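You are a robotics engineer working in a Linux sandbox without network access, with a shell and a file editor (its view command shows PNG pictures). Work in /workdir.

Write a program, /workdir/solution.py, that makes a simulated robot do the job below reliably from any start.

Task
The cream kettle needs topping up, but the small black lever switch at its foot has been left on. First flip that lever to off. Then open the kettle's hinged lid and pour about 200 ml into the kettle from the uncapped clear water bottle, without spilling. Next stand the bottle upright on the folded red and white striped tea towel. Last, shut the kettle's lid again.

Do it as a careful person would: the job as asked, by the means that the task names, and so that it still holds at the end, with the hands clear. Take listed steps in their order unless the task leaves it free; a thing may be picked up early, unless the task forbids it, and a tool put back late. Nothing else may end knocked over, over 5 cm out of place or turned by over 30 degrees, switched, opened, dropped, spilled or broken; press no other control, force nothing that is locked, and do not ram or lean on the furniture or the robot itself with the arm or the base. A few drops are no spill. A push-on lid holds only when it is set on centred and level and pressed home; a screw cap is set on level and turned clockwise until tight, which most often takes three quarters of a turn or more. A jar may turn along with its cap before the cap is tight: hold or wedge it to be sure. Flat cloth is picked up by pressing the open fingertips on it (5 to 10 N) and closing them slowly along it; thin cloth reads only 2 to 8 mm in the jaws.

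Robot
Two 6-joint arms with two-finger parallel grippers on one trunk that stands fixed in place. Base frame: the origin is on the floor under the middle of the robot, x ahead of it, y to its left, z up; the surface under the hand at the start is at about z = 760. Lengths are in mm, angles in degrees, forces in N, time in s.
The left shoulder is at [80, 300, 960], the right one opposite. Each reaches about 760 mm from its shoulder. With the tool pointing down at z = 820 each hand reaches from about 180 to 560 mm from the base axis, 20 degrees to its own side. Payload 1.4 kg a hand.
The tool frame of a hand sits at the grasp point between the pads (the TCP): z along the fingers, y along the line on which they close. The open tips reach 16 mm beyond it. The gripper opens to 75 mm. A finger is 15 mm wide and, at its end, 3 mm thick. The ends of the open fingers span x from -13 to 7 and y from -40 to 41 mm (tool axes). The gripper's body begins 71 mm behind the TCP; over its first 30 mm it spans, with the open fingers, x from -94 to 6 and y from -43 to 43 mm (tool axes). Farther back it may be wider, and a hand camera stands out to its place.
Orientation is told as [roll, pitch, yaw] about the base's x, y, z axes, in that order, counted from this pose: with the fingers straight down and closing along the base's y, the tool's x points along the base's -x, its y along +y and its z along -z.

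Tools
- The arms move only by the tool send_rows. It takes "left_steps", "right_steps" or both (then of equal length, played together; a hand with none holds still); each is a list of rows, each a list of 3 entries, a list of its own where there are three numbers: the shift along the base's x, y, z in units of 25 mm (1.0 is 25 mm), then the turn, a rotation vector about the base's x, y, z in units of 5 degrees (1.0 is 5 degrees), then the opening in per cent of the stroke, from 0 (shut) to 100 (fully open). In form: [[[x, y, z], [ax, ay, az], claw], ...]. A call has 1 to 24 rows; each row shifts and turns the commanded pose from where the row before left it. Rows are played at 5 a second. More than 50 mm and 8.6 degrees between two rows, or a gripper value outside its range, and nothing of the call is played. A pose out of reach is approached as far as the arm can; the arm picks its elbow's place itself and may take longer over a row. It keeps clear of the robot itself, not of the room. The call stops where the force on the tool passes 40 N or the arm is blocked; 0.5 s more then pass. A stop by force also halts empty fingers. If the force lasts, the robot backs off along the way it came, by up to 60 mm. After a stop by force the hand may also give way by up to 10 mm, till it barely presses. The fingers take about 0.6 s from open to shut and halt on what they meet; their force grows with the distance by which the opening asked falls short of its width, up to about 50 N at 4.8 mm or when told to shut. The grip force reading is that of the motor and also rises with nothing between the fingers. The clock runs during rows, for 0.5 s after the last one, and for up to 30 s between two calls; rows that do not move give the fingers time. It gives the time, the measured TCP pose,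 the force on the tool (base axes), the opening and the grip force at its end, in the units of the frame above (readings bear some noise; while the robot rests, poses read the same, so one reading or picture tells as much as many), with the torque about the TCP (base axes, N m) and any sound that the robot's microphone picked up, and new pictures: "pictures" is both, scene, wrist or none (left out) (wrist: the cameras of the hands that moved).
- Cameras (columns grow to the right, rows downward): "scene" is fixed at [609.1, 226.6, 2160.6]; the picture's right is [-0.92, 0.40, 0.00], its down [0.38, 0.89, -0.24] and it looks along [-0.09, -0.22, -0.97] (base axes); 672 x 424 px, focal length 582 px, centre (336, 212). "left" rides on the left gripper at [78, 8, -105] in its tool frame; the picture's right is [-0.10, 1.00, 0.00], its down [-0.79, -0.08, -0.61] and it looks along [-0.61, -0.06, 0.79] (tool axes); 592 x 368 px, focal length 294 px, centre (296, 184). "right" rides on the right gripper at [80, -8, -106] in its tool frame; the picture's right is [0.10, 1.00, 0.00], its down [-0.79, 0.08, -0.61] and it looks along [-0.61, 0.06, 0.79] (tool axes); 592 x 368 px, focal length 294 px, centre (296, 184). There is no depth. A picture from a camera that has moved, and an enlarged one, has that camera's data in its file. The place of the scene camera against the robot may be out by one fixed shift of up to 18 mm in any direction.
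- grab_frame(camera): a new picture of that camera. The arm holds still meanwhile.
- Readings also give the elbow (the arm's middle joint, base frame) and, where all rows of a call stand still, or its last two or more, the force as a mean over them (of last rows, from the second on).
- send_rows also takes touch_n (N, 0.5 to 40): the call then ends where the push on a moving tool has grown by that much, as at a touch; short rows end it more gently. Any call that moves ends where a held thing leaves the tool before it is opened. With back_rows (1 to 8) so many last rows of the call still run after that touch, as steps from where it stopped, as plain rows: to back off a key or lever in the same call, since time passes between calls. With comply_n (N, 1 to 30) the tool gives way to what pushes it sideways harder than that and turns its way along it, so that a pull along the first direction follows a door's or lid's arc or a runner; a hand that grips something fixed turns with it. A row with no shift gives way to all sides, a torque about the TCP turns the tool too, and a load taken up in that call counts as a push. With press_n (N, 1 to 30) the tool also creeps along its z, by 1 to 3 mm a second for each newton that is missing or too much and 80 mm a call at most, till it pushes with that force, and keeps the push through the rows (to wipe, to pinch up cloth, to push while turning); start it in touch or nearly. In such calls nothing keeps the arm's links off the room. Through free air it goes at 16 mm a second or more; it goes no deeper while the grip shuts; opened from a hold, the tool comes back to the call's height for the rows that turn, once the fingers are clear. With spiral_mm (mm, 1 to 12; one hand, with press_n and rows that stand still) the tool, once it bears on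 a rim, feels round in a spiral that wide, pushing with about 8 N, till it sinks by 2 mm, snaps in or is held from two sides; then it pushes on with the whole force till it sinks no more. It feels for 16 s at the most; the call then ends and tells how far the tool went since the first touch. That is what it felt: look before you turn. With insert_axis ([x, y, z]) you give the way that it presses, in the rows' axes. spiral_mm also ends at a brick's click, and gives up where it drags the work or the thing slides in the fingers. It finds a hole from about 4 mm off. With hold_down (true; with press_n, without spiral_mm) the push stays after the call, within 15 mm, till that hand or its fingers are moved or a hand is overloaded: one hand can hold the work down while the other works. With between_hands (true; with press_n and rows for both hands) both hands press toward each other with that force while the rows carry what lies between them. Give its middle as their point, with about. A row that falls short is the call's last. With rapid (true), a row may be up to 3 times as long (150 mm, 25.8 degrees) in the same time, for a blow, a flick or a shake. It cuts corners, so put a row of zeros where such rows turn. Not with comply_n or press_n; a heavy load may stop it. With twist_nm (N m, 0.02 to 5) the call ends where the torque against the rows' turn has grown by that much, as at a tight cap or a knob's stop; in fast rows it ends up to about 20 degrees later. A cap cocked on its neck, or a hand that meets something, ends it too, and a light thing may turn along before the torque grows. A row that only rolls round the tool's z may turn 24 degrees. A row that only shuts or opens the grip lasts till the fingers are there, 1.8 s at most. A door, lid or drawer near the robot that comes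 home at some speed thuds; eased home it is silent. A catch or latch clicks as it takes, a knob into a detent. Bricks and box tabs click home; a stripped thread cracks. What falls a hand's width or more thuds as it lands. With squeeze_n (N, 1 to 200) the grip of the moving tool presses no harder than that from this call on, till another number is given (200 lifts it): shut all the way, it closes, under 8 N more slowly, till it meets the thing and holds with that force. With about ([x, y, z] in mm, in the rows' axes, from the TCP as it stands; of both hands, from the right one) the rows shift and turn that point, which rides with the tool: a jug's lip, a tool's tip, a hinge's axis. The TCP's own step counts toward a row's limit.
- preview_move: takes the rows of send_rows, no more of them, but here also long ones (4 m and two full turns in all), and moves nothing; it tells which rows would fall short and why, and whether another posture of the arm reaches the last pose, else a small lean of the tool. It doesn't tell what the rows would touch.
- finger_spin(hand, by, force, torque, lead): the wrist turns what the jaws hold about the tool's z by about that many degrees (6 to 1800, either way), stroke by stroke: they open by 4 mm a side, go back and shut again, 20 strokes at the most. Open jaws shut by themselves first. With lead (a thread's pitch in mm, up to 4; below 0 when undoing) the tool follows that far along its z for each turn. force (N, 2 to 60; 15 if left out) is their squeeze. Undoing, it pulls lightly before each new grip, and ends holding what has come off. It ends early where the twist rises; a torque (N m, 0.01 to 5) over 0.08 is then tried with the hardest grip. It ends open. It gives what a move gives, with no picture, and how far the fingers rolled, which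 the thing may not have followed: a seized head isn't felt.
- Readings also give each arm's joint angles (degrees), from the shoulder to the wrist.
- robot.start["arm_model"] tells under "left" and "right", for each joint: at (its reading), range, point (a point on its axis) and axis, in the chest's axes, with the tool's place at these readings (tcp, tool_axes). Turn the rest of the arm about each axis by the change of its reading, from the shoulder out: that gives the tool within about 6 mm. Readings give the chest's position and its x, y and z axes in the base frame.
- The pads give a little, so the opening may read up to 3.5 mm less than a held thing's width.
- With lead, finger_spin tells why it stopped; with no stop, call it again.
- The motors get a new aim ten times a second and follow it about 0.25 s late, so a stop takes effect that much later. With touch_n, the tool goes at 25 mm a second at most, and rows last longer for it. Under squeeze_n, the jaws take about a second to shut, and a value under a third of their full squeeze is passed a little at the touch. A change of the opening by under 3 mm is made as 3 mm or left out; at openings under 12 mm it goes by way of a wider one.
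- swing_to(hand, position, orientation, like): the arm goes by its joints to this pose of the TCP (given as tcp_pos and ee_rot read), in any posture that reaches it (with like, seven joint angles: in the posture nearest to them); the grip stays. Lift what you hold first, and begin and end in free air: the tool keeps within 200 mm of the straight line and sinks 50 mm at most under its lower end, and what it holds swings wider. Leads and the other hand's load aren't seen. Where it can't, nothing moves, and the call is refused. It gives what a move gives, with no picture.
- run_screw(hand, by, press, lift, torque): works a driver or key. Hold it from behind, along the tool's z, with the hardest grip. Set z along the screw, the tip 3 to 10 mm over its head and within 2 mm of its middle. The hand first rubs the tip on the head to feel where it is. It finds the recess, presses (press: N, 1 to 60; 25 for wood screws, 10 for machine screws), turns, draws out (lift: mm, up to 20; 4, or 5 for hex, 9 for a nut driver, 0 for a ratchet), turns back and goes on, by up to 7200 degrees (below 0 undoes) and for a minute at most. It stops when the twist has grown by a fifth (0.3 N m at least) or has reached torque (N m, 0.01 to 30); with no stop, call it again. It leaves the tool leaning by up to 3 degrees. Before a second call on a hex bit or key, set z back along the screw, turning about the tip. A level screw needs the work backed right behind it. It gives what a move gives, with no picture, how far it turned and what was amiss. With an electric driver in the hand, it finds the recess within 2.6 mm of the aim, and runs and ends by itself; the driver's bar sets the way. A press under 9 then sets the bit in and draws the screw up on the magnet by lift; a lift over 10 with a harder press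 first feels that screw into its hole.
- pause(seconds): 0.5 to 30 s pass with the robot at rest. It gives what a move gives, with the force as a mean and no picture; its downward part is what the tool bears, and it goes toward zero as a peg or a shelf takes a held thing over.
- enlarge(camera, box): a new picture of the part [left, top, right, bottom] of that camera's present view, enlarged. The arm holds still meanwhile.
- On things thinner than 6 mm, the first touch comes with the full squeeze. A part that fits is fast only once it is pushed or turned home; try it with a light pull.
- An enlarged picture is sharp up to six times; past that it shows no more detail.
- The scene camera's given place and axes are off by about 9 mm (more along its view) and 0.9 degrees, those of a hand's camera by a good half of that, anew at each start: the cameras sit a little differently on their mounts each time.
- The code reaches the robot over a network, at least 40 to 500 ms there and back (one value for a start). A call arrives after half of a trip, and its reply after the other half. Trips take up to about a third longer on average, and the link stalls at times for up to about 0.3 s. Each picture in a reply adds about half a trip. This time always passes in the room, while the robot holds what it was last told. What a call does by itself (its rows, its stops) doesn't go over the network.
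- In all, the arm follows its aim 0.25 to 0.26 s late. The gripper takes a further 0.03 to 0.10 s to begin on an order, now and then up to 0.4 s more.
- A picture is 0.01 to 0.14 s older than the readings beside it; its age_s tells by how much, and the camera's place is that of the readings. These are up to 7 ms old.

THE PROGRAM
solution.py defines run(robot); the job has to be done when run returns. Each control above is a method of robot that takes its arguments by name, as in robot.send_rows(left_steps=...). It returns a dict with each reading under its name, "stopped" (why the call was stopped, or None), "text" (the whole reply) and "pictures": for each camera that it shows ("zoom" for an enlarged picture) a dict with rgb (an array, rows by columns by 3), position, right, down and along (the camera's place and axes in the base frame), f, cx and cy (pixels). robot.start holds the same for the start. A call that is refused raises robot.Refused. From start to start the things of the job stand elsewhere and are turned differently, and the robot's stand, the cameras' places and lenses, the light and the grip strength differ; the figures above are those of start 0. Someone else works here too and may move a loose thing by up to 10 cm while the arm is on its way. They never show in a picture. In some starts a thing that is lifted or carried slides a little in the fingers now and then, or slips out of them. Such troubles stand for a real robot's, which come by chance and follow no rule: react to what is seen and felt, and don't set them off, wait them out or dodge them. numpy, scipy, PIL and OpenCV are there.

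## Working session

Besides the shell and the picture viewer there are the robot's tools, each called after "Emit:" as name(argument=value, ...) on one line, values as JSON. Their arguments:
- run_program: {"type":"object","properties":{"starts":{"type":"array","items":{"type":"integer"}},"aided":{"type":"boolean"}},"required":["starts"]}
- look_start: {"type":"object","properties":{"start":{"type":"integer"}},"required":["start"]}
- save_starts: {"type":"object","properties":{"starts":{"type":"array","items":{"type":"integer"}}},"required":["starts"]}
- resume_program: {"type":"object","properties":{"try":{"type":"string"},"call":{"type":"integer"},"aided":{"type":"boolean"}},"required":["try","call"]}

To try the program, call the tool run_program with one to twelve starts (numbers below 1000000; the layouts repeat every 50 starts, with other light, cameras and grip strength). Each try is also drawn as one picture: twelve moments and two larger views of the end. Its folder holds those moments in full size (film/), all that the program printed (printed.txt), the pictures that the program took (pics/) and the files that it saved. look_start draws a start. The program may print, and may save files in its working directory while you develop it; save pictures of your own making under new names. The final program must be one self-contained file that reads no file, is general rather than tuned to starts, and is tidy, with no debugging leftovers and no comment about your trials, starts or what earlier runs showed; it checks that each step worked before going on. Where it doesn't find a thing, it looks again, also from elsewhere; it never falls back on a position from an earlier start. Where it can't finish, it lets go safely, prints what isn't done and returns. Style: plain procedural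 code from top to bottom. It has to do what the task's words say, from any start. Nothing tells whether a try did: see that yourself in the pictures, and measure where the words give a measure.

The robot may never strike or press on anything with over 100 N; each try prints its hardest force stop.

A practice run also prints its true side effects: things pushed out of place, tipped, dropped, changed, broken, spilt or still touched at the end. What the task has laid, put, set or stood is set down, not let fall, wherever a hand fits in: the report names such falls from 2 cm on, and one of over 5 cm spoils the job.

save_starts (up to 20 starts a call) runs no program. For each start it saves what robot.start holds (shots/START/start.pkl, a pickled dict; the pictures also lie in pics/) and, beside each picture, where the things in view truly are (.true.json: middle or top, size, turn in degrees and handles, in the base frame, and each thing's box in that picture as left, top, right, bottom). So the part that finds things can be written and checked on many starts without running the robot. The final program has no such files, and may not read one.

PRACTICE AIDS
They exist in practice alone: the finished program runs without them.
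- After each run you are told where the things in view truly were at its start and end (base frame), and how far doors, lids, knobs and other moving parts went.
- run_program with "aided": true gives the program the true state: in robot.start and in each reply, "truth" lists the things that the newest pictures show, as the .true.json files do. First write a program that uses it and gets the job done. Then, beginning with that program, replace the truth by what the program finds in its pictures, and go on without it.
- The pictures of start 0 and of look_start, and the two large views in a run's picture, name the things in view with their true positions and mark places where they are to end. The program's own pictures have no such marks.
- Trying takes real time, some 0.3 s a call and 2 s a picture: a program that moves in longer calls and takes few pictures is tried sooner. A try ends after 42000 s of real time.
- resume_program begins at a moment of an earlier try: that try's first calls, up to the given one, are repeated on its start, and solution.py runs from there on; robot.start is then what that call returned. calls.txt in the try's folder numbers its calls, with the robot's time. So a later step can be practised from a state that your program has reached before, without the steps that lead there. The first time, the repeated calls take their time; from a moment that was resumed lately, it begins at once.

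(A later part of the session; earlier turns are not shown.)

View /workdir/dev/s.png

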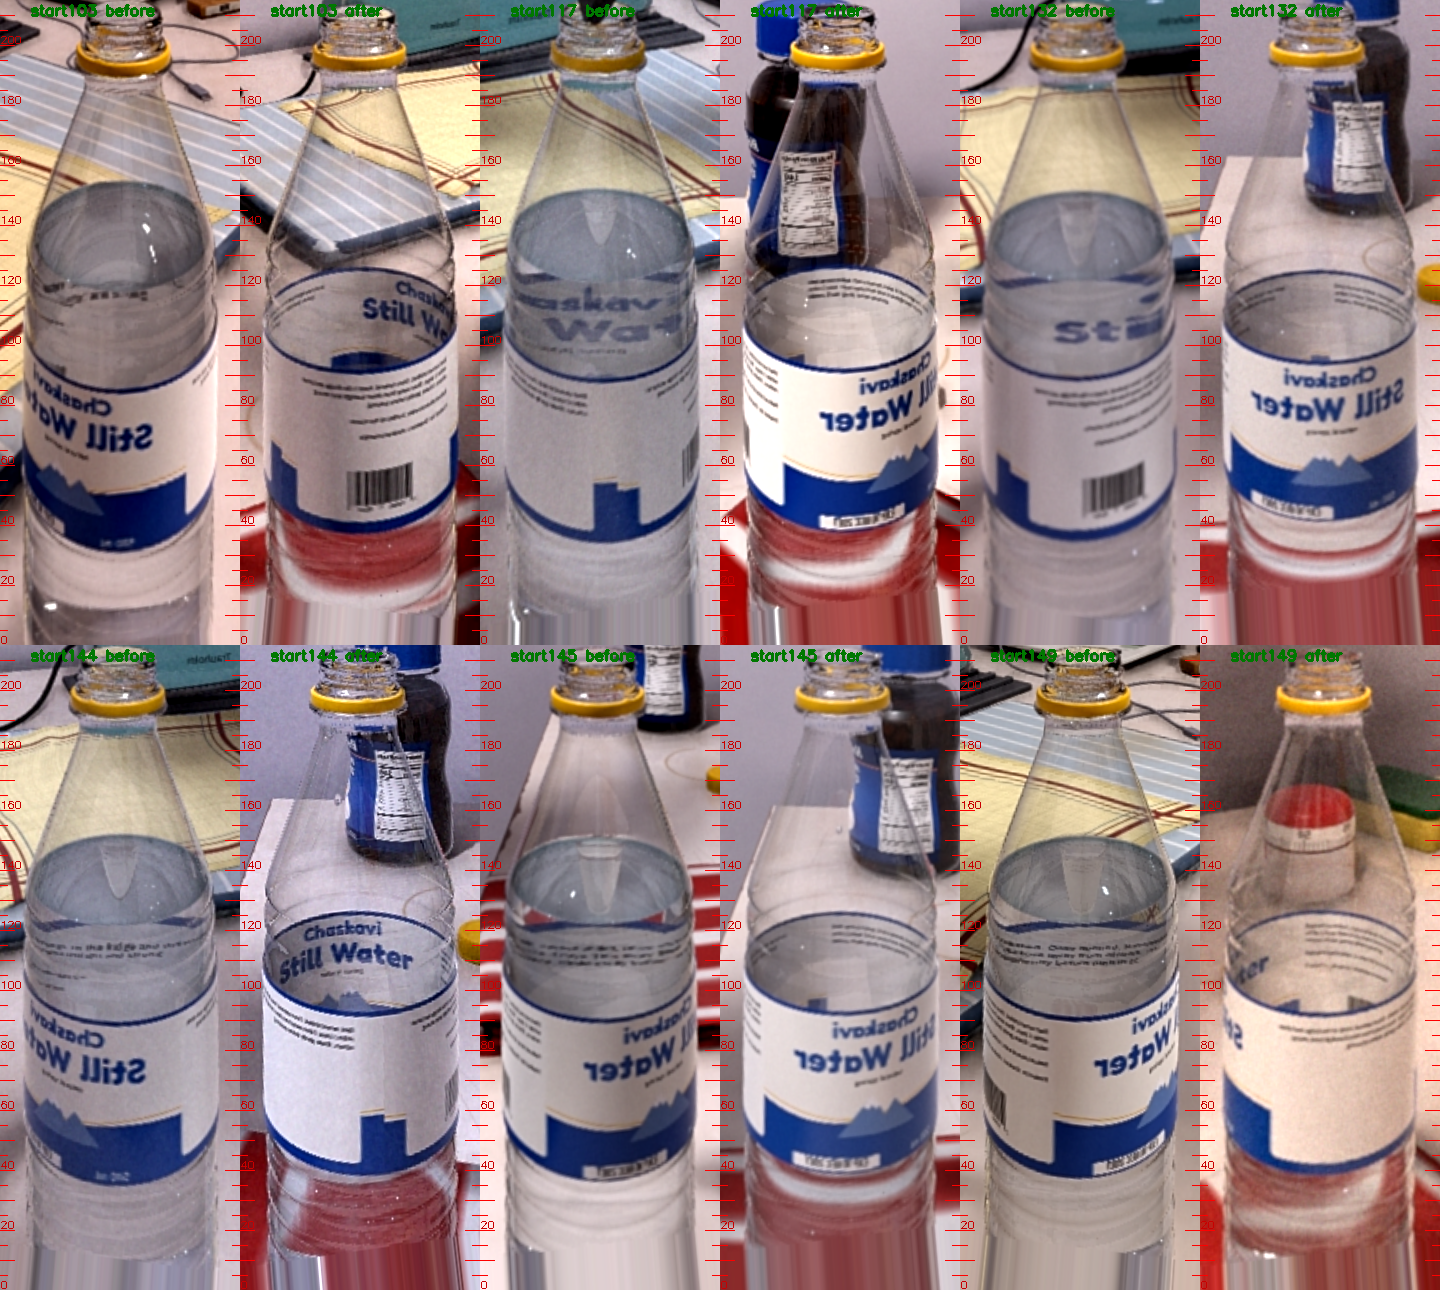

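```bash
cd /workdir/dev && wc -l parts/*.py && cat build.py && cat parts/a_head.py parts/b_move.py
```

```text
  275 parts/a_head.py
  107 parts/b_move.py
  313 parts/c_see.py
  122 parts/c_things.py
  356 parts/d_room.py
   66 parts/e_lever.py
  200 parts/f_lid.py
  305 parts/g_carry.py
   41 parts/h_run.py
 1785 total
"""build.py final | build.py dev ['extra code']"""
import sys,glob
s=''.join(open(f).read() for f in sorted(glob.glob('/workdir/dev/parts/*.py')))
if sys.argv[1]!='final': s+=open('/workdir/dev/hook.py').read()+'\n'.join(sys.argv[2:])+'\n'
compile(s,'solution.py','exec'); open('/workdir/solution.py','w').write(s); print(len(s.split('\n')),'lines')
"""Switch the kettle off, top it up from the bottle, stand the bottle on the towel, shut the lid.

Lengths are in mm and angles in degrees. Everything is found with the two hand cameras.
"""
import itertools
from contextlib import suppress

import cv2
import numpy as np
from scipy.optimize import least_squares
from scipy.sparse.csgraph import dijkstra
from scipy.spatial.transform import Rotation

TABLE = 760.0
UP = np.array([0.0, 0.0, 1.0])
NO_PUSH = np.zeros(3)

# The arms
SIDES = {"left": 1.0, "right": -1.0}
LOWEST = np.array([-148.0, -88, 2, -88, -88, -118])
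HIGHEST = np.array([148.0, 118, 175, 88, 88, 118])
FRICTION_LAG = np.array([0.18, 0.43, 0.42, 0.34, 0.26, 0.29])
STIFFNESS = np.radians([80.0, 80, 80, 12, 12, 12])
BACKLASH = np.array([0.12, 0.06, 0.02, 0.02, 0.02, 0.0])
WRIST_TO_TCP = np.array([44.0, 0, 166.3])
TOOL_DOWN = np.diag([-1.0, 1, -1])
TOOL_AHEAD = np.array([[0.0, 0, 1], [0, 1, 0], [-1, 0, 0]])
STROKE = 75.0
OUT_OF_REACH = "out of reach"

# The kettle, from the middle of its foot, with x toward the spout
RIM = 212.0
HINGE = np.array([-62.0, 0, 214])
KNOB = np.array([11.0, 0, 236.7])
LID_AJAR = 3.0
LID_LOW = 14.0
LID_RAISED = 24.0
LID_OPEN = 82.0
LEVER_BEARING = 120.0
LEVER_PIVOT = np.array([73.0, 0, 38])
LEVER_ON = 14.0
HOOK_GAP = 46.0
KNOB_GAP = 42.0

# The bottle, from the middle of its foot, and the towel
RING = 198.0
LIP = np.array([12.0, 0, 213])
BOTTLE_NEAR = 75.0
BOTTLE_GAPS = (50, 66)
GRIPS = ((12, 102, 0), (20, 92, 2), (6, 112, 3), (28, 85, 5))  # pitch, height, cost
BOTTLE_SQUEEZES = (11, 17)  # a soft touch, then a hold that does not dent the thin plastic
TOWEL_TOP = 17.0

# Pouring, in grams or ml: what the bottle holds back at each tilt follows from its shape
WANTED = 200.0
BOTTLE_MASS = 58.0
HELD_BACK = (21, 43, 76, 116, 205, 297, 341, 381, 412, 434, 450, 473, 487, 497)
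AT_TILT = (97, 95, 93, 91, 87, 83, 81, 79, 77, 75, 73, 69, 65, 59)
STILL_RUNNING = 24.0


class Unfinished(Exception):
    """The job cannot go on."""


class Slipped(Unfinished):
    """The bottle has left the hand."""


# ---------------------------------------------------------------- geometry

def rx(angle):
    c, s = np.cos(np.radians(angle)), np.sin(np.radians(angle))
    return np.array([[1, 0, 0], [0, c, -s], [0, s, c]])


def ry(angle):
    c, s = np.cos(np.radians(angle)), np.sin(np.radians(angle))
    return np.array([[c, 0, s], [0, 1, 0], [-s, 0, c]])


def rz(angle):
    c, s = np.cos(np.radians(angle)), np.sin(np.radians(angle))
    return np.array([[c, -s, 0], [s, c, 0], [0, 0, 1]])


def turn_by(vector):
    return Rotation.from_rotvec(np.radians(vector)).as_matrix()


def turn_of(matrix):
    return np.degrees(Rotation.from_matrix(matrix).as_rotvec())


def length(v):
    return np.linalg.norm(v, axis=-1)


def unit(v):
    return v / (length(v)[..., None] + 1e-9)


def bearing(v):
    return np.degrees(np.arctan2(v[1], v[0]))


def elevation(v):
    return bearing([length(v[:2]), v[2]])


def wrapped(angle):
    return (angle + 180) % 360 - 180


def pointing(heading, pitch, roll=0.0):
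    """Tool axes with the fingers along a heading, pitched below the level."""
    return rz(heading) @ ry(pitch) @ TOOL_AHEAD @ rz(roll)


def circle(radius, height, angles):
    a = np.radians(angles)
    return np.stack(np.broadcast_arrays(radius * np.cos(a), radius * np.sin(a), height), -1)


def placed(pose, points):
    return pose[0] + np.asarray(points, float) @ pose[1].T


def within(pose, points):
    return (np.asarray(points, float) - pose[0]) @ pose[1]


def chained(outer, inner):
    return placed(outer, inner[0]), outer[1] @ inner[1]


def inverted(pose):
    return -pose[0] @ pose[1], pose[1].T


def shifted(pose, by):
    return pose[0] + by, pose[1]


def backed(pose, distance):
    return pose[0] - distance * pose[1][:, 2], pose[1]


def between(start, end, count):
    turn = turn_of(end[1] @ start[1].T)
    return [(start[0] + t * (end[0] - start[0]), turn_by(t * turn) @ start[1])
            for t in np.linspace(0, 1, count + 1)[1:]]


# ---------------------------------------------------------------- arm model

def links(arm, q):
    """The tool's pose, and the places of shoulder, elbow and the two wrist joints."""
    swing = rz(q[0])
    shoulder = arm["root"] + 20 * swing[:, 0]
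    elbow = shoulder + swing @ ry(q[1]) @ [0, 0, 264.0]
    wrist = elbow + swing @ ry(q[1] + q[2] - 90) @ [245, 0, 60.0]
    bent = swing @ ry(q[1] + q[2] + q[3] - 90)
    palm = wrist + 74 * bent[:, 0]
    axes = bent @ rz(q[4]) @ TOOL_AHEAD @ rz(q[5])
    return (palm + axes @ arm["tcp"], axes), (shoulder, elbow, wrist, palm)


def forward(arm, q):
    return links(arm, q)[0]


def inverse(arm, pose):
    """Joint angles for a tool pose; None where it is out of reach."""
    palm = pose[0] - pose[1] @ arm["tcp"] - arm["root"]
    swing = bearing(palm)
    axes = rz(-swing) @ pose[1]
    sideways = np.degrees(np.arcsin(np.clip(axes[1, 2], -1, 1)))
    pitch = bearing([axes[0, 2], -axes[2, 2]])
    roll = bearing((pointing(0, pitch) @ rx(-sideways)).T @ axes[:, 0])
    out = np.hypot(palm[0], palm[1]) - 20 - 74 * np.cos(np.radians(pitch))
    up = palm[2] + 74 * np.sin(np.radians(pitch))
    forearm = np.hypot(245, 60)
    cosine = (out ** 2 + up ** 2 - 264 ** 2 - forearm ** 2) / (2 * 264 * forearm)
    if abs(cosine) > 1:
        return None
    bend = np.arccos(cosine)
    lean = bearing([up, out]) - bearing([264 + forearm * cosine, forearm * np.sin(bend)])
    elbow = np.degrees(bend) + bearing([245, 60])
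    return np.array([swing, lean, elbow, pitch + 90 - lean - elbow, sideways, roll])


def leeway(q):
    """Degrees to the nearest joint limit or to the stretched elbow."""
    if q is None:
        return -99.0
    return min((q - LOWEST).min(), (HIGHEST - q).min(), (q[2] - 22) / 2)


def joint_axes(arm, q):
    (_, axes), (_, elbow, wrist, palm) = links(arm, q)
    across = rz(q[0])[:, 1]
    lines = np.array([UP, across, across, across, np.cross(unit(palm - wrist), across), axes[:, 2]])
    return lines, np.array([arm["root"], arm["root"] + 20 * rz(q[0])[:, 0], elbow, wrist, palm, palm])


def weight_torques(arm, q):
    """Torque in N m that the arm's own weight and its load put on each joint."""
    (tcp, axes), (shoulder, elbow, wrist, palm) = links(arm, q)
    lines, pivots = joint_axes(arm, q)
    masses = np.array([1.3, 1.0, 0.45, 0.4, 0.75, arm["load"]])
    places = np.array([(shoulder + elbow) / 2, (elbow + wrist) / 2, palm, palm + 20 * axes[:, 2],
                       palm + axes @ [15, 0, 80], tcp])
    carried = np.array([1, 2, 3, 4, 5, 5]) >= np.arange(6)[:, None]
    moments = (carried * masses) @ places - (carried @ masses)[:, None] * pivots
    return (np.cross(moments, -9.81e-3 * UP) * lines).sum(1)


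def give_under(arm, q, force, point):
    """How far the joints must be commanded beyond q for the hand to push with a force at a point."""
    lines, pivots = joint_axes(arm, q)
    return (np.cross((point - pivots) / 1000, force) * lines).sum(1) / STIFFNESS


def give_to_load(arm, q, load):
    return give_under(arm, q, 9.81 * load * UP, forward(arm, q)[0])


def misreading(arm, q):
    """How far the joints truly lie from their readings."""
    return arm["offsets"] + arm["flex"] * weight_torques(arm, q)


def joints_now(arm):
    return arm["read"] + misreading(arm, arm["read"]) + arm["slack"]


def tool_now(arm):
    return forward(arm, joints_now(arm))


def read_pose(reply, hand):
    axes = Rotation.from_euler("xyz", reply[hand + "_ee_rot"], degrees=True).as_matrix()
    return np.array(reply[hand + "_tcp_pos"], float), axes @ TOOL_DOWN


def camera_axes(picture):
    u, _, v = np.linalg.svd(np.array([picture["right"], picture["down"], picture["along"]]).T)
    return u @ v


def new_arm(robot, hand):
    """An arm as it truly is; under "told" is the arm that readings and commands stand for."""
    tool = read_pose(robot.start, hand)
    picture = robot.start["pictures"][hand]
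    told = dict(root=np.array([60, 300 * SIDES[hand], 960.0]), tcp=WRIST_TO_TCP)
    arm = dict(told, told=told, hand=hand, side=SIDES[hand], home=inverse(told, tool), aim=tool, adrift=False,
               sag=np.zeros(6), way=np.zeros(6), extra=np.zeros(6), opening=STROKE, load=0.0, hold=None,
               offsets=np.zeros(6), flex=np.zeros(6), slack=np.zeros(6), skew=np.zeros(3), views=[], kettle=None,
               mount=chained(inverted(tool), (np.array(picture["position"]), camera_axes(picture))),
               brightest=picture["rgb"].max(2), tint=None, lost=False)
    take_readings(arm, robot.start)
    return arm


def take_readings(arm, reply):
    hand = arm["hand"]
    read = inverse(arm["told"], read_pose(reply, hand))
    moved = read - arm.get("read", read)
    arm["slack"] = np.clip(arm["slack"] - moved * (abs(moved) > 0.1), -BACKLASH, BACKLASH)
    arm["read"] = read
    arm["gap"] = reply[hand + "_finger_gap"]
    arm["posture"] = reply[hand + "_joint angles"]
    arm["resting"] = arm_points(arm, joints_now(arm), arm["gap"], hold=arm["hold"])


# ---------------------------------------------------------------- moving

def send(job, arm, poses, **options):
    """Play commanded poses as rows. Returns why the call was stopped, or None."""
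    rows, last = [], arm["aim"]
    for pose in poses:
        rows.append([((pose[0] - last[0]) / 25).tolist(), (turn_of(pose[1] @ last[1].T) / 5).tolist(),
                     100 * arm["opening"] / STROKE])
        last = pose
    reply = job["robot"].send_rows(**{arm["hand"] + "_steps": rows}, **options)
    for each in job["arms"].values():
        take_readings(each, reply)
    job["clicked"] |= "click" in reply["text"]
    arm["lost"] |= "left the tool" in reply["text"] or arm["gap"] < BOTTLE_GAPS[0] - 5
    arm["aim"] = read_pose(reply, arm["hand"]) if reply["stopped"] else last
    arm["adrift"] |= bool(reply["stopped"]) or OUT_OF_REACH in reply["text"]
    if OUT_OF_REACH in reply["text"] and not reply["stopped"]:
        command = forward(arm["told"], arm["read"] + arm["sag"] + give_to_load(arm, arm["read"], arm["load"]))
        if length(command[0] - last[0]) > 25:
            arm["aim"] = command
        return OUT_OF_REACH
    return reply["stopped"]


def confirm_aim(job, arm):
    """After rows that were stopped or fell short the command is not known exactly: give it anew as a whole."""
    if arm["adrift"]:
        angles = Rotation.from_matrix(arm["aim"][1] @ TOOL_DOWN).as_euler("xyz", degrees=True)
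        take_readings(arm, job["robot"].swing_to(hand=arm["hand"], position=arm["aim"][0].tolist(),
                                                 orientation=angles.tolist(), like=arm["posture"]))
        arm["adrift"] = False


def eased(arm, commands, speed):
    """The rows, call by call, that ease in and out along a chain of joint commands."""
    fine = np.array([a + t * (b - a) for a, b in zip(commands, commands[1:]) for t in (0, .25, .5, .75)]
                    + [commands[-1]])
    poses = [forward(arm, q) for q in fine]
    steps = [max(length(b[0] - a[0]), 5.8 * length(turn_of(b[1] @ a[1].T))) + 1e-6
             for a, b in zip(poses, poses[1:])]
    run = np.r_[0, np.cumsum(steps)]
    calls = int(np.ceil(1.5 * run[-1] / speed / 23))
    count = int(np.ceil(1.5 * run[-1] / speed / calls)) + 1
    t = np.arange(1, count + 1) / count
    marks = run[-1] * (np.arange(calls)[:, None] + t * t * (3 - 2 * t)) / calls
    return np.stack([np.interp(marks, run, column) for column in fine.T], -1)


def follow(job, arm, path, speed=40.0, push=None, load=None):
    """Move through true joint angles, with the commands ahead of the friction.

    speed is the longest row in mm; with None each posture is one row. push is the force to end with
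    where the hand is in touch with something; such a move learns nothing about the joints' sag. load
    is the mass that the hand bears at the end. Returns why the move was stopped, or None.
    """
    wanted = np.array([arm["read"]] + [q - misreading(arm, q) - arm["slack"] for q in path])
    ways, way = [arm["way"]], arm["way"]
    for step in np.diff(wanted, axis=0):
        way = np.clip(way + step / 0.2, -1, 1)
        ways.append(way)
    commands = wanted + arm["sag"] + FRICTION_LAG * np.array(ways)
    loads = np.linspace(arm["load"], arm["load"] if load is None else load, len(commands))[1:]
    commands[1:] += [give_to_load(arm, q, mass) for q, mass in zip(path, loads)]
    arm["load"] = loads[-1]
    extra = np.zeros(6) if push is None else give_under(arm, path[-1], push, forward(arm, path[-1])[0])
    commands += np.linspace(arm["extra"], extra, len(commands))
    commands[0] = inverse(arm["told"], arm["aim"])
    for rows in [commands[1:]] if speed is None else eased(arm, commands, speed):
        stopped = send(job, arm, [forward(arm["told"], q) for q in rows])
        if stopped:
            arm.update(sag=np.zeros(6), way=np.zeros(6), extra=np.zeros(6))
            return stopped
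    arm["way"], arm["extra"] = way, extra
    if push is None:
        arm["sag"] = np.clip(arm["sag"] + 0.7 * (wanted[-1] - arm["read"]), -8, 8)
    return None


def solved(arm, poses):
    path = [inverse(arm, pose) for pose in poses]
    if min(map(leeway, path)) < -3:
        raise Unfinished("the %s arm cannot reach far enough" % arm["hand"])
    return path


def glide(job, arm, pose, speed=15.0, **options):
    """Move the tool in a straight line."""
    now = tool_now(arm)
    count = 1 + int(max(length(pose[0] - now[0]) / 15, length(turn_of(pose[1] @ now[1].T)) / 5))
    return follow(job, arm, solved(arm, between(now, pose, count)), speed, **options)


def reach(job, arm, pose, speed=10.0, tolerance=1.5):
    """Glide to a pose and correct, ever less fussily, until the tool rests there. Returns whether it came near."""
    for attempt, extra in enumerate((0, 0, 0, 1, 2, 3, 4, 4)):
        now = tool_now(arm)
        miss = max(length(pose[0] - now[0]), 2 * length(turn_of(pose[1] @ now[1].T)))
        if miss < tolerance + extra or attempt == 7 or glide(job, arm, pose, speed if attempt == 0 else 6):
            break
    return miss < tolerance + 4


def set_fingers(job, arm, opening, **options):
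    arm["opening"] = opening
    send(job, arm, [arm["aim"]] * 4, **options)
```

```bash
cd /workdir/dev && cat parts/d_room.py parts/h_run.py
```

```text
# ---------------------------------------------------------------- keeping clear

PARKED = np.array([0.0, -15, 95, 80, 0, 0])
BOTTLE_SHAPE = [(31, 3), (32, 40), (32, 90), (32, 135), (24, 158), (18, 175), (17, 195), (13, 213)]
BOTTLE_POINTS = np.vstack([circle(r, z, np.arange(0, 360, 30)) for r, z in BOTTLE_SHAPE])
FINGER_POINTS = np.array([(6, 3, 16), (-7, 3, 16), (6, 8, -5), (-26, 8, -5), (6, 14, -25), (-44, 14, -25),
                          (6, 30, -62), (-25, 30, -62), (-50, 30, -62), (-72, 30, -62), (-94, 30, -62)])
BODY_POINTS = np.array(list(itertools.product((6, -44, -94), (-43, 0, 43), (-62, -100)))
                       + list(itertools.product((61, 97), (-26, 26), (-124, -88))) + [(40, 0, -108)]
                       + [(-9, 0, -130), (-79, 0, -130), (-44, 35, -130), (-44, -35, -130)])
COMPASS = circle(1, 0, np.arange(0, 360, 15))
STAND = list(itertools.product((-76, 170), (-430, 430), [0]))
LIMB_RADII = (38, 38, 38, 35, 35, 35, 35, 45, 35)


def arm_points(arm, q, gap, tips=True, hold=None):
    """Balls that cover the held bottle, the hand and, last, the arm: middles and radii."""
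    tool, (shoulder, elbow, wrist, palm) = links(arm, q)
    finger = FINGER_POINTS[0 if tips else 4:] + [0, gap / 2, 0]
    held = BOTTLE_POINTS[:0] if hold is None else placed(hold, BOTTLE_POINTS)
    hand = placed(tool, np.vstack([held, finger, finger * [1, -1, 1], BODY_POINTS]))
    limbs = [palm, (palm + wrist) / 2, *np.linspace(wrist, elbow, 6), (shoulder + elbow) / 2]
    return np.vstack([hand, limbs]), np.r_[np.zeros(len(hand)), LIMB_RADII]


def outside(*excess):
    """Distance from a box or a drum, given the excess over each of its half sizes."""
    excess = np.array(excess)
    return np.linalg.norm(np.maximum(excess, 0), axis=0) + np.minimum(excess.max(0), 0)


def lid_frame(angle):
    """What the lid's swing does to the kettle's frame."""
    return HINGE - ry(-angle) @ HINGE, ry(-angle)


def distance_to_kettle(job, points):
    local = within(job["kettle"], points)
    x, y, z = local.T
    r = np.hypot(x, y)
    u, v, w = within(lid_frame(job["lid"]), local).T
    return np.min([outside(r - kettle_radius(z), z - RIM), outside(r - 90, z - 24),
                   outside(np.hypot(x - 55, y) - 25, abs(z - 200) - 13),
                   outside(abs(x + 100) - 42, abs(y) - 13, abs(z - 125) - 85),
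                   outside(np.hypot(u, v) - 62, abs(w - 218) - 7),
                   length(np.c_[u, v, w] - KNOB) - 12,
                   length(local - circle(112, 32, LEVER_BEARING)) - 20], 0)


def distance_to_bottle(job, points, radii):
    """How far balls are from the standing bottle, with a margin that grows with their size."""
    u, v, w = (points - job["bottle"]).T
    return np.minimum(outside(np.hypot(u, v) - 32, w - 150), outside(np.hypot(u, v) - 18, w - LIP[2])) - 1.25 * radii


def clearance(job, arm, q, gap=None, tips=True):
    """The least distance of the arm, and of the bottle that it holds, from all else.

    Walls may stand anywhere beyond the hull of the robot at its start and the things of the job.
    Other things may stand anywhere on the table but round those things, so the hand comes low
    only there, and only once it is known where the bottle is.
    """
    points, radii = arm_points(arm, q, arm["opening"] if gap is None else gap, tips, arm["hold"])
    x, y, z = points.T
    gaps = [outside(abs(x - 47) - 123, abs(y) - 430, abs(z - 828) - 28)]
    things = []
    if job["kettle"] is not None:
        gaps.append(distance_to_kettle(job, points))
        things = [(job["kettle"][0], 310)] + [(job[name], 250) for name in ("bottle", "towel") if job[name] is not None]
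    walls = np.max([job["extent"]] + [COMPASS @ place + radius - 50 for place, radius in things], 0)
    gaps.append(50 + (walls - points @ COMPASS.T).min(1))
    room = [z - TABLE - 200]
    if job["bottle"] is not None:
        room += [radius - length((points - place)[:, :2]) for place, radius in things]
        if all(each["hold"] is None for each in (arm, other_arm(job, arm))):
            gaps.append(distance_to_bottle(job, points, radii) + radii)
    theirs, sizes = other_arm(job, arm)["resting"]
    bare = 0 if arm["hold"] is None else len(BOTTLE_POINTS)
    return min((np.min(gaps, 0) - radii).min(), np.max(room, 0)[radii == 0].min(),
               (z - radii)[bare:].min() - TABLE - 12,
               (length(points[:, None] - theirs) - radii[:, None] - sizes).min() - 25)


def other_arm(job, arm):
    return job["arms"]["left" if arm["hand"] == "right" else "right"]


def joint_line(start, end):
    count = 1 + int(abs(end - start).max() / 4)
    return [start + t * (end - start) for t in np.linspace(0, 1, count + 1)[1:]]


def route(job, arm, start, goal, widening=1.0):
    """A short clear way between two postures, in legs; or None.

    Near its ends it may come as close to things as they are; the room widens by so many mm a degree.
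    """
    ends = np.array([start, goal])
    room = np.array([clearance(job, arm, q) for q in ends])

    def clear(q):
        return clearance(job, arm, q) > min(35, (room - 4 + widening * abs(q - ends).max(1)).min())

    withdrawn = [inverse(arm, shifted(backed(forward(arm, q), back), up * UP))
                 for q in ends for back in (0, 40, 90) for up in (0, 40, 90, 150, 220)]
    drawn_in = [q + share * (PARKED - q) * [0, 1, 1, 1, 0, 0] for q in ends for share in (0, 0.3, 0.6, 1)]
    scattered = drawn_in + np.random.default_rng(0).normal(size=(16, 8, 6)) * [10, 12, 16, 20, 14, 8]
    others = [*withdrawn, *drawn_in, *np.vstack(scattered)]
    stops = np.array([start, goal] + [q for q in others if leeway(q) > 0 and clear(q)])
    cost = length(stops[:, None] - stops) + 25
    for _ in range(600):
        onward = dijkstra(cost, indices=1, return_predecessors=True)[1]
        if onward[0] < 0:
            break
        order = [0]
        while order[-1] != 1:
            order.append(onward[order[-1]])
        legs = {(a, b): joint_line(stops[a], stops[b]) for a, b in zip(order, order[1:])}
        blocked = [pair for pair, leg in legs.items() if not all(map(clear, leg))]
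        if not blocked:
            return list(legs.values())
        for a, b in blocked:
            cost[a, b] = cost[b, a] = np.inf
    return route(job, arm, start, goal, widening / 3) if widening > 0.1 else None


def travel(job, arm, goal):
    for _ in range(2):
        legs = route(job, arm, joints_now(arm), goal) if clearance(job, arm, goal) > 0 else None
        if legs is None:
            raise Unfinished("no clear way for the %s arm" % arm["hand"])
        stopped = next(filter(None, (follow(job, arm, leg) for leg in legs)), None)
        if stopped is None:
            return
        if stopped != OUT_OF_REACH:
            raise Unfinished("the %s arm was stopped on its way" % arm["hand"])
    if abs(joints_now(arm) - goal).max() > 10:
        raise Unfinished("the %s arm cannot reach far enough" % arm["hand"])


def parked(arm):
    return np.r_[arm["home"][0], PARKED[1:]]


def park(job, arm):
    travel(job, arm, parked(arm))


# ---------------------------------------------------------------- looking round

def spot_kettle(job, view, doubt):
    """The kettle's pose as this picture shows it, given a doubt in degrees about the camera's."""
    known = None if job["kettle"] is None else fit_kettle(view, job["kettle"], doubt, 8 * doubt)
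    if known is not None and view["share"] > 0.8:
        return known
    other = dict(view)
    fresh = fit_kettle(other, search_kettle(view, doubt), doubt, 8 * doubt)
    if fresh is None or (known is not None and len(other["edges"][0]) < 1.15 * len(view["edges"][0])):
        return known
    view.update(other)
    return fresh


def viewpoints(job, arm, target, nearest, farthest, lowest=0):
    """Postures clear of everything that have the target in view from between two distances."""
    found = []
    for out, swing, height, roll in itertools.product((130, 210, 290, 370, 450, 530), range(-60, 61, 15),
                                                      (900, 980, 1060, 1150, 1240), (-70, 0, 70)):
        eye = np.r_[arm["root"][:2], 0] + circle(out, height, swing)
        if nearest < length(eye - target) < farthest and eye[0] > 150 and abs(eye[1]) < 430 and height > lowest:
            q = inverse(arm, pose_seeing(arm, eye, target, roll))
            if leeway(q) > 6 and clearance(job, arm, q, STROKE) > 45:
                found.append(q)
    return found


def kettle_viewpoints(job, arm, nearest, farthest):
    """Viewpoints for the kettle, from the side that shows its gauge if there are enough of those."""
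    postures = viewpoints(job, arm, placed(job["kettle"], [0, 0, 110]), nearest, farthest)
    eyes = [within(job["kettle"], camera_at(arm, forward(arm, q))[0]) for q in postures]
    facing = [q for q, eye in zip(postures, eyes) if 25 < bearing(eye) < 119]
    return facing if len(facing) >= 10 else postures


def unlike(postures, others):
    """How far each posture is from the nearest of the others."""
    return length((np.array(postures)[:, None] - others) * [1, 1, 1, 1, 1, 0.5]).min(1)


def like_first(postures, near):
    return sorted(postures, key=lambda q: unlike([q], [near])[0])


def tour(job, arm, postures, count):
    """Go to the first few postures that are unlike each other, and yield a picture from each."""
    visited = []
    for q in postures:
        fresh = not visited or unlike([q], visited)[0] > 25
        if len(visited) < count and fresh and route(job, arm, joints_now(arm), q) is not None:
            visited.append(q)
            travel(job, arm, q)
            yield look(job, arm)


def learn_from(job, arm, view):
    """Add a picture of the kettle to the arm's calibration; begin afresh if the kettle has been moved."""
    sure = len(arm["views"]) >= 3
    pose = spot_kettle(job, view, 2 if sure else 5)
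    if pose is not None:
        if sure and length((pose[0] - arm["kettle"][0])[:2]) > 35:
            arm["views"].clear()
        arm["views"].append({key: view[key] for key in ("f", "centre", "read", "edges")})
        job["kettle"] = pose
        measure_mount(arm)
        calibrate(job, arm)


def study_kettle(job, arm, count, nearest, farthest):
    """Look at the kettle from unlike postures, to learn its place and how the joints misread."""
    used = [view["read"] for view in arm["views"]] or [PARKED]
    for _ in range(2 * count):
        choices = kettle_viewpoints(job, arm, nearest, farthest)
        if len(arm["views"]) >= count or not choices:
            break
        used.append(choices[int(np.argmax(unlike(choices, used)))])
        for view in tour(job, arm, used[-1:], 1):
            learn_from(job, arm, view)
    park(job, arm)


def find_kettle(job):
    for bend, (swing, aside) in itertools.product((65, 85), ((25, 0), (0, 20), (50, 0), (0, 55))):
        for arm in job["arms"].values():
            posture = np.array([parked(arm)[0] - swing * arm["side"], -5, 90, bend, aside * arm["side"], 0])
            if clearance(job, arm, posture) > 30:
                travel(job, arm, posture)
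                learn_from(job, arm, look(job, arm))
                if arm["views"]:
                    return arm
                park(job, arm)
    raise Unfinished("the kettle was not found")


def observe(job, target, marks, read, misfit, nearest, farthest):
    """Look at a place with the free hands until read makes something of a picture; else return None.

    The fingers should not hide the marks. misfit rates the way from the place to the camera.
    """
    options = []
    for arm in job["arms"].values():
        def cost(q):
            camera = camera_at(arm, forward(arm, q))
            shown = sample(arm["lens"]["free"], pixels(arm["lens"], camera, marks))
            return misfit(camera[0] - target) + abs(q[5]) / 5 + 60 * (1 - shown.min())

        if arm["hold"] is None:
            postures = sorted(viewpoints(job, arm, target, nearest, farthest), key=cost)
            options += [(cost(q), arm, postures) for q in postures[:1]]
    for _, arm, postures in sorted(options, key=lambda option: option[0]):
        readings = (read(job, arm, view) for view in tour(job, arm, postures, 2))
        found = next((reading for reading in readings if reading is not None), None)
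        park(job, arm)
        if found is not None:
            return found
    return None


def find(job, name):
    """Search for the bottle or the towel: where it was last seen, where most hints agree, and all round.

    The towel can come to be hidden by the bottle or by the arm that holds it; then its last sighting stands.
    """
    spot, height, slope = (spot_bottle, 160, 28) if name == "bottle" else (spot_towel, 40, 70)
    places = [(400, 150), (380, -120), (350, 380), (600, 150), (400, -300), (600, -150), (180, 520), (180, -520)]
    last_seen = job[name]
    if last_seen is not None:
        places.insert(0, last_seen[:2])
    job.update({name: None, "hints": []})
    tried = [(0, 0)]
    for place in places:
        for _ in range(2):
            tried.append(place)
            target = np.r_[place, TABLE + height]
            job[name] = observe(job, target, [target], spot,
                                lambda way: abs(elevation(way) - slope) + abs(length(way) - 380) / 8, 250, 650)
            if job[name] is not None:
                return
            hints = np.array([hint for hint in job["hints"] if length(hint - tried).min() > 40])
            if len(hints) == 0:
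                break
            place = hints[(length(hints[:, None] - hints) < 30).sum(1).argmax()]
    if name == "bottle" or last_seen is None:
        raise Unfinished("the %s was not found" % name)
    job[name] = last_seen


def examine(job, marks, bearings, angle_of):
    """The angle of the kettle's part that moves between the marks, seen from low down along one of the bearings."""
    part = np.mean(marks, 0)
    target = placed(job["kettle"], part * [0.7, 0.7, 0.35] + 80 * UP)

    def misfit(way):
        line = np.linspace(placed(job["kettle"], part), target + way, 30) - job["bottle"]
        hidden = outside(length(line[:, :2]) - 32, line[:, 2] - LIP[2]).min() < 35
        askew = abs(wrapped(bearing(way @ job["kettle"][1]) - np.array(bearings))).min()
        return askew + abs(elevation(line[-1] - line[0]) - 8) + length(way) / 20 + 99 * hidden

    def read(job, arm, view):
        pose = spot_kettle(job, view, 0.3)
        if pose is None:
            return None
        job["kettle"] = pose
        return angle_of(job, arm)

    angle = observe(job, target, placed(job["kettle"], marks), read, misfit, 280, 600)
    if angle is None:
        raise Unfinished("the kettle is out of sight")
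    return angle


def survey(job):
    arms = list(job["arms"].values())
    for arm in arms:
        place, axes = tool_now(arm)
        if glide(job, arm, (place + 130 * UP, ry(-15) @ axes), 40):
            raise Unfinished("the %s arm cannot rise" % arm["hand"])
        park(job, arm)
    finder = find_kettle(job)
    for arm in sorted(arms, key=lambda arm: arm is not finder):
        study_kettle(job, arm, 6, 330, 750)
    find(job, "bottle")
    find(job, "towel")
    for arm in arms:
        study_kettle(job, arm, 12, 250, 520)


def sight_kettle(job, arm, near):
    """Refresh the kettle's pose with this hand, from a posture like the one given. Returns whether it stayed put."""
    for view in tour(job, arm, like_first(kettle_viewpoints(job, arm, 250, 520), near), 4):
        pose = spot_kettle(job, view, 0.3)
        if pose is not None:
            before, job["kettle"] = job["kettle"], pose
            return length(pose[0] - before[0]) < 15
    raise Unfinished("the %s hand cannot see the kettle" % arm["hand"])


def face_kettle(job, plan):
    """Make a plan, and make sure with the hand that it names that the kettle is where the plan has it."""
    find(job, "bottle")
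    for _ in range(4):
        arm, pose, choice = plan(job)
        if sight_kettle(job, arm, inverse(arm, pose)):
            return arm, choice
        park(job, arm)
    raise Unfinished("the kettle does not stay in place")


# ---------------------------------------------------------------- the job

def new_job(robot):
    job = dict(robot=robot, arms={hand: new_arm(robot, hand) for hand in SIDES},
               kettle=None, bottle=None, towel=None, hints=[], lid=0.0, poured=0.0, clicked=False)
    job["extent"] = (np.vstack([STAND] + [arm["resting"][0] for arm in job["arms"].values()]) @ COMPASS.T).max(0)
    for arm in job["arms"].values():
        new_view(arm, robot.start["pictures"][arm["hand"]])
    return job


def let_go(job):
    """Stand the bottle down if it is held, open the fingers and draw the hands back."""
    for arm in job["arms"].values():
        try:
            if arm["hold"] is not None:
                set_down(job, arm, job["bottle"])
            glide(job, arm, tool_now(arm), push=NO_PUSH)
            if arm["opening"] == 0:
                set_fingers(job, arm, min(arm["gap"] + 20, STROKE), squeeze_n=200)
                glide(job, arm, backed(tool_now(arm), 55))
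            park(job, arm)
        except (Unfinished, job["robot"].Refused) as trouble:
            print("The %s hand is not clear: %s." % (arm["hand"], trouble))


def run(robot):
    job = new_job(robot)
    steps = [("find the kettle, the bottle and the towel", survey), ("flip the lever off", switch_off),
             ("open the lid", open_lid), ("pour the water", fill_kettle),
             ("stand the bottle on the towel", stand_bottle), ("shut the lid", shut_lid)]
    for index, (_, step) in enumerate(steps):
        try:
            step(job)
        except (Unfinished, robot.Refused) as trouble:
            print("Stopped: %s. Not done: %s." % (trouble, "; ".join(name for name, _ in steps[index:])))
            let_go(job)
            return
    print("Done; about %.0f ml were poured." % job["poured"])
```

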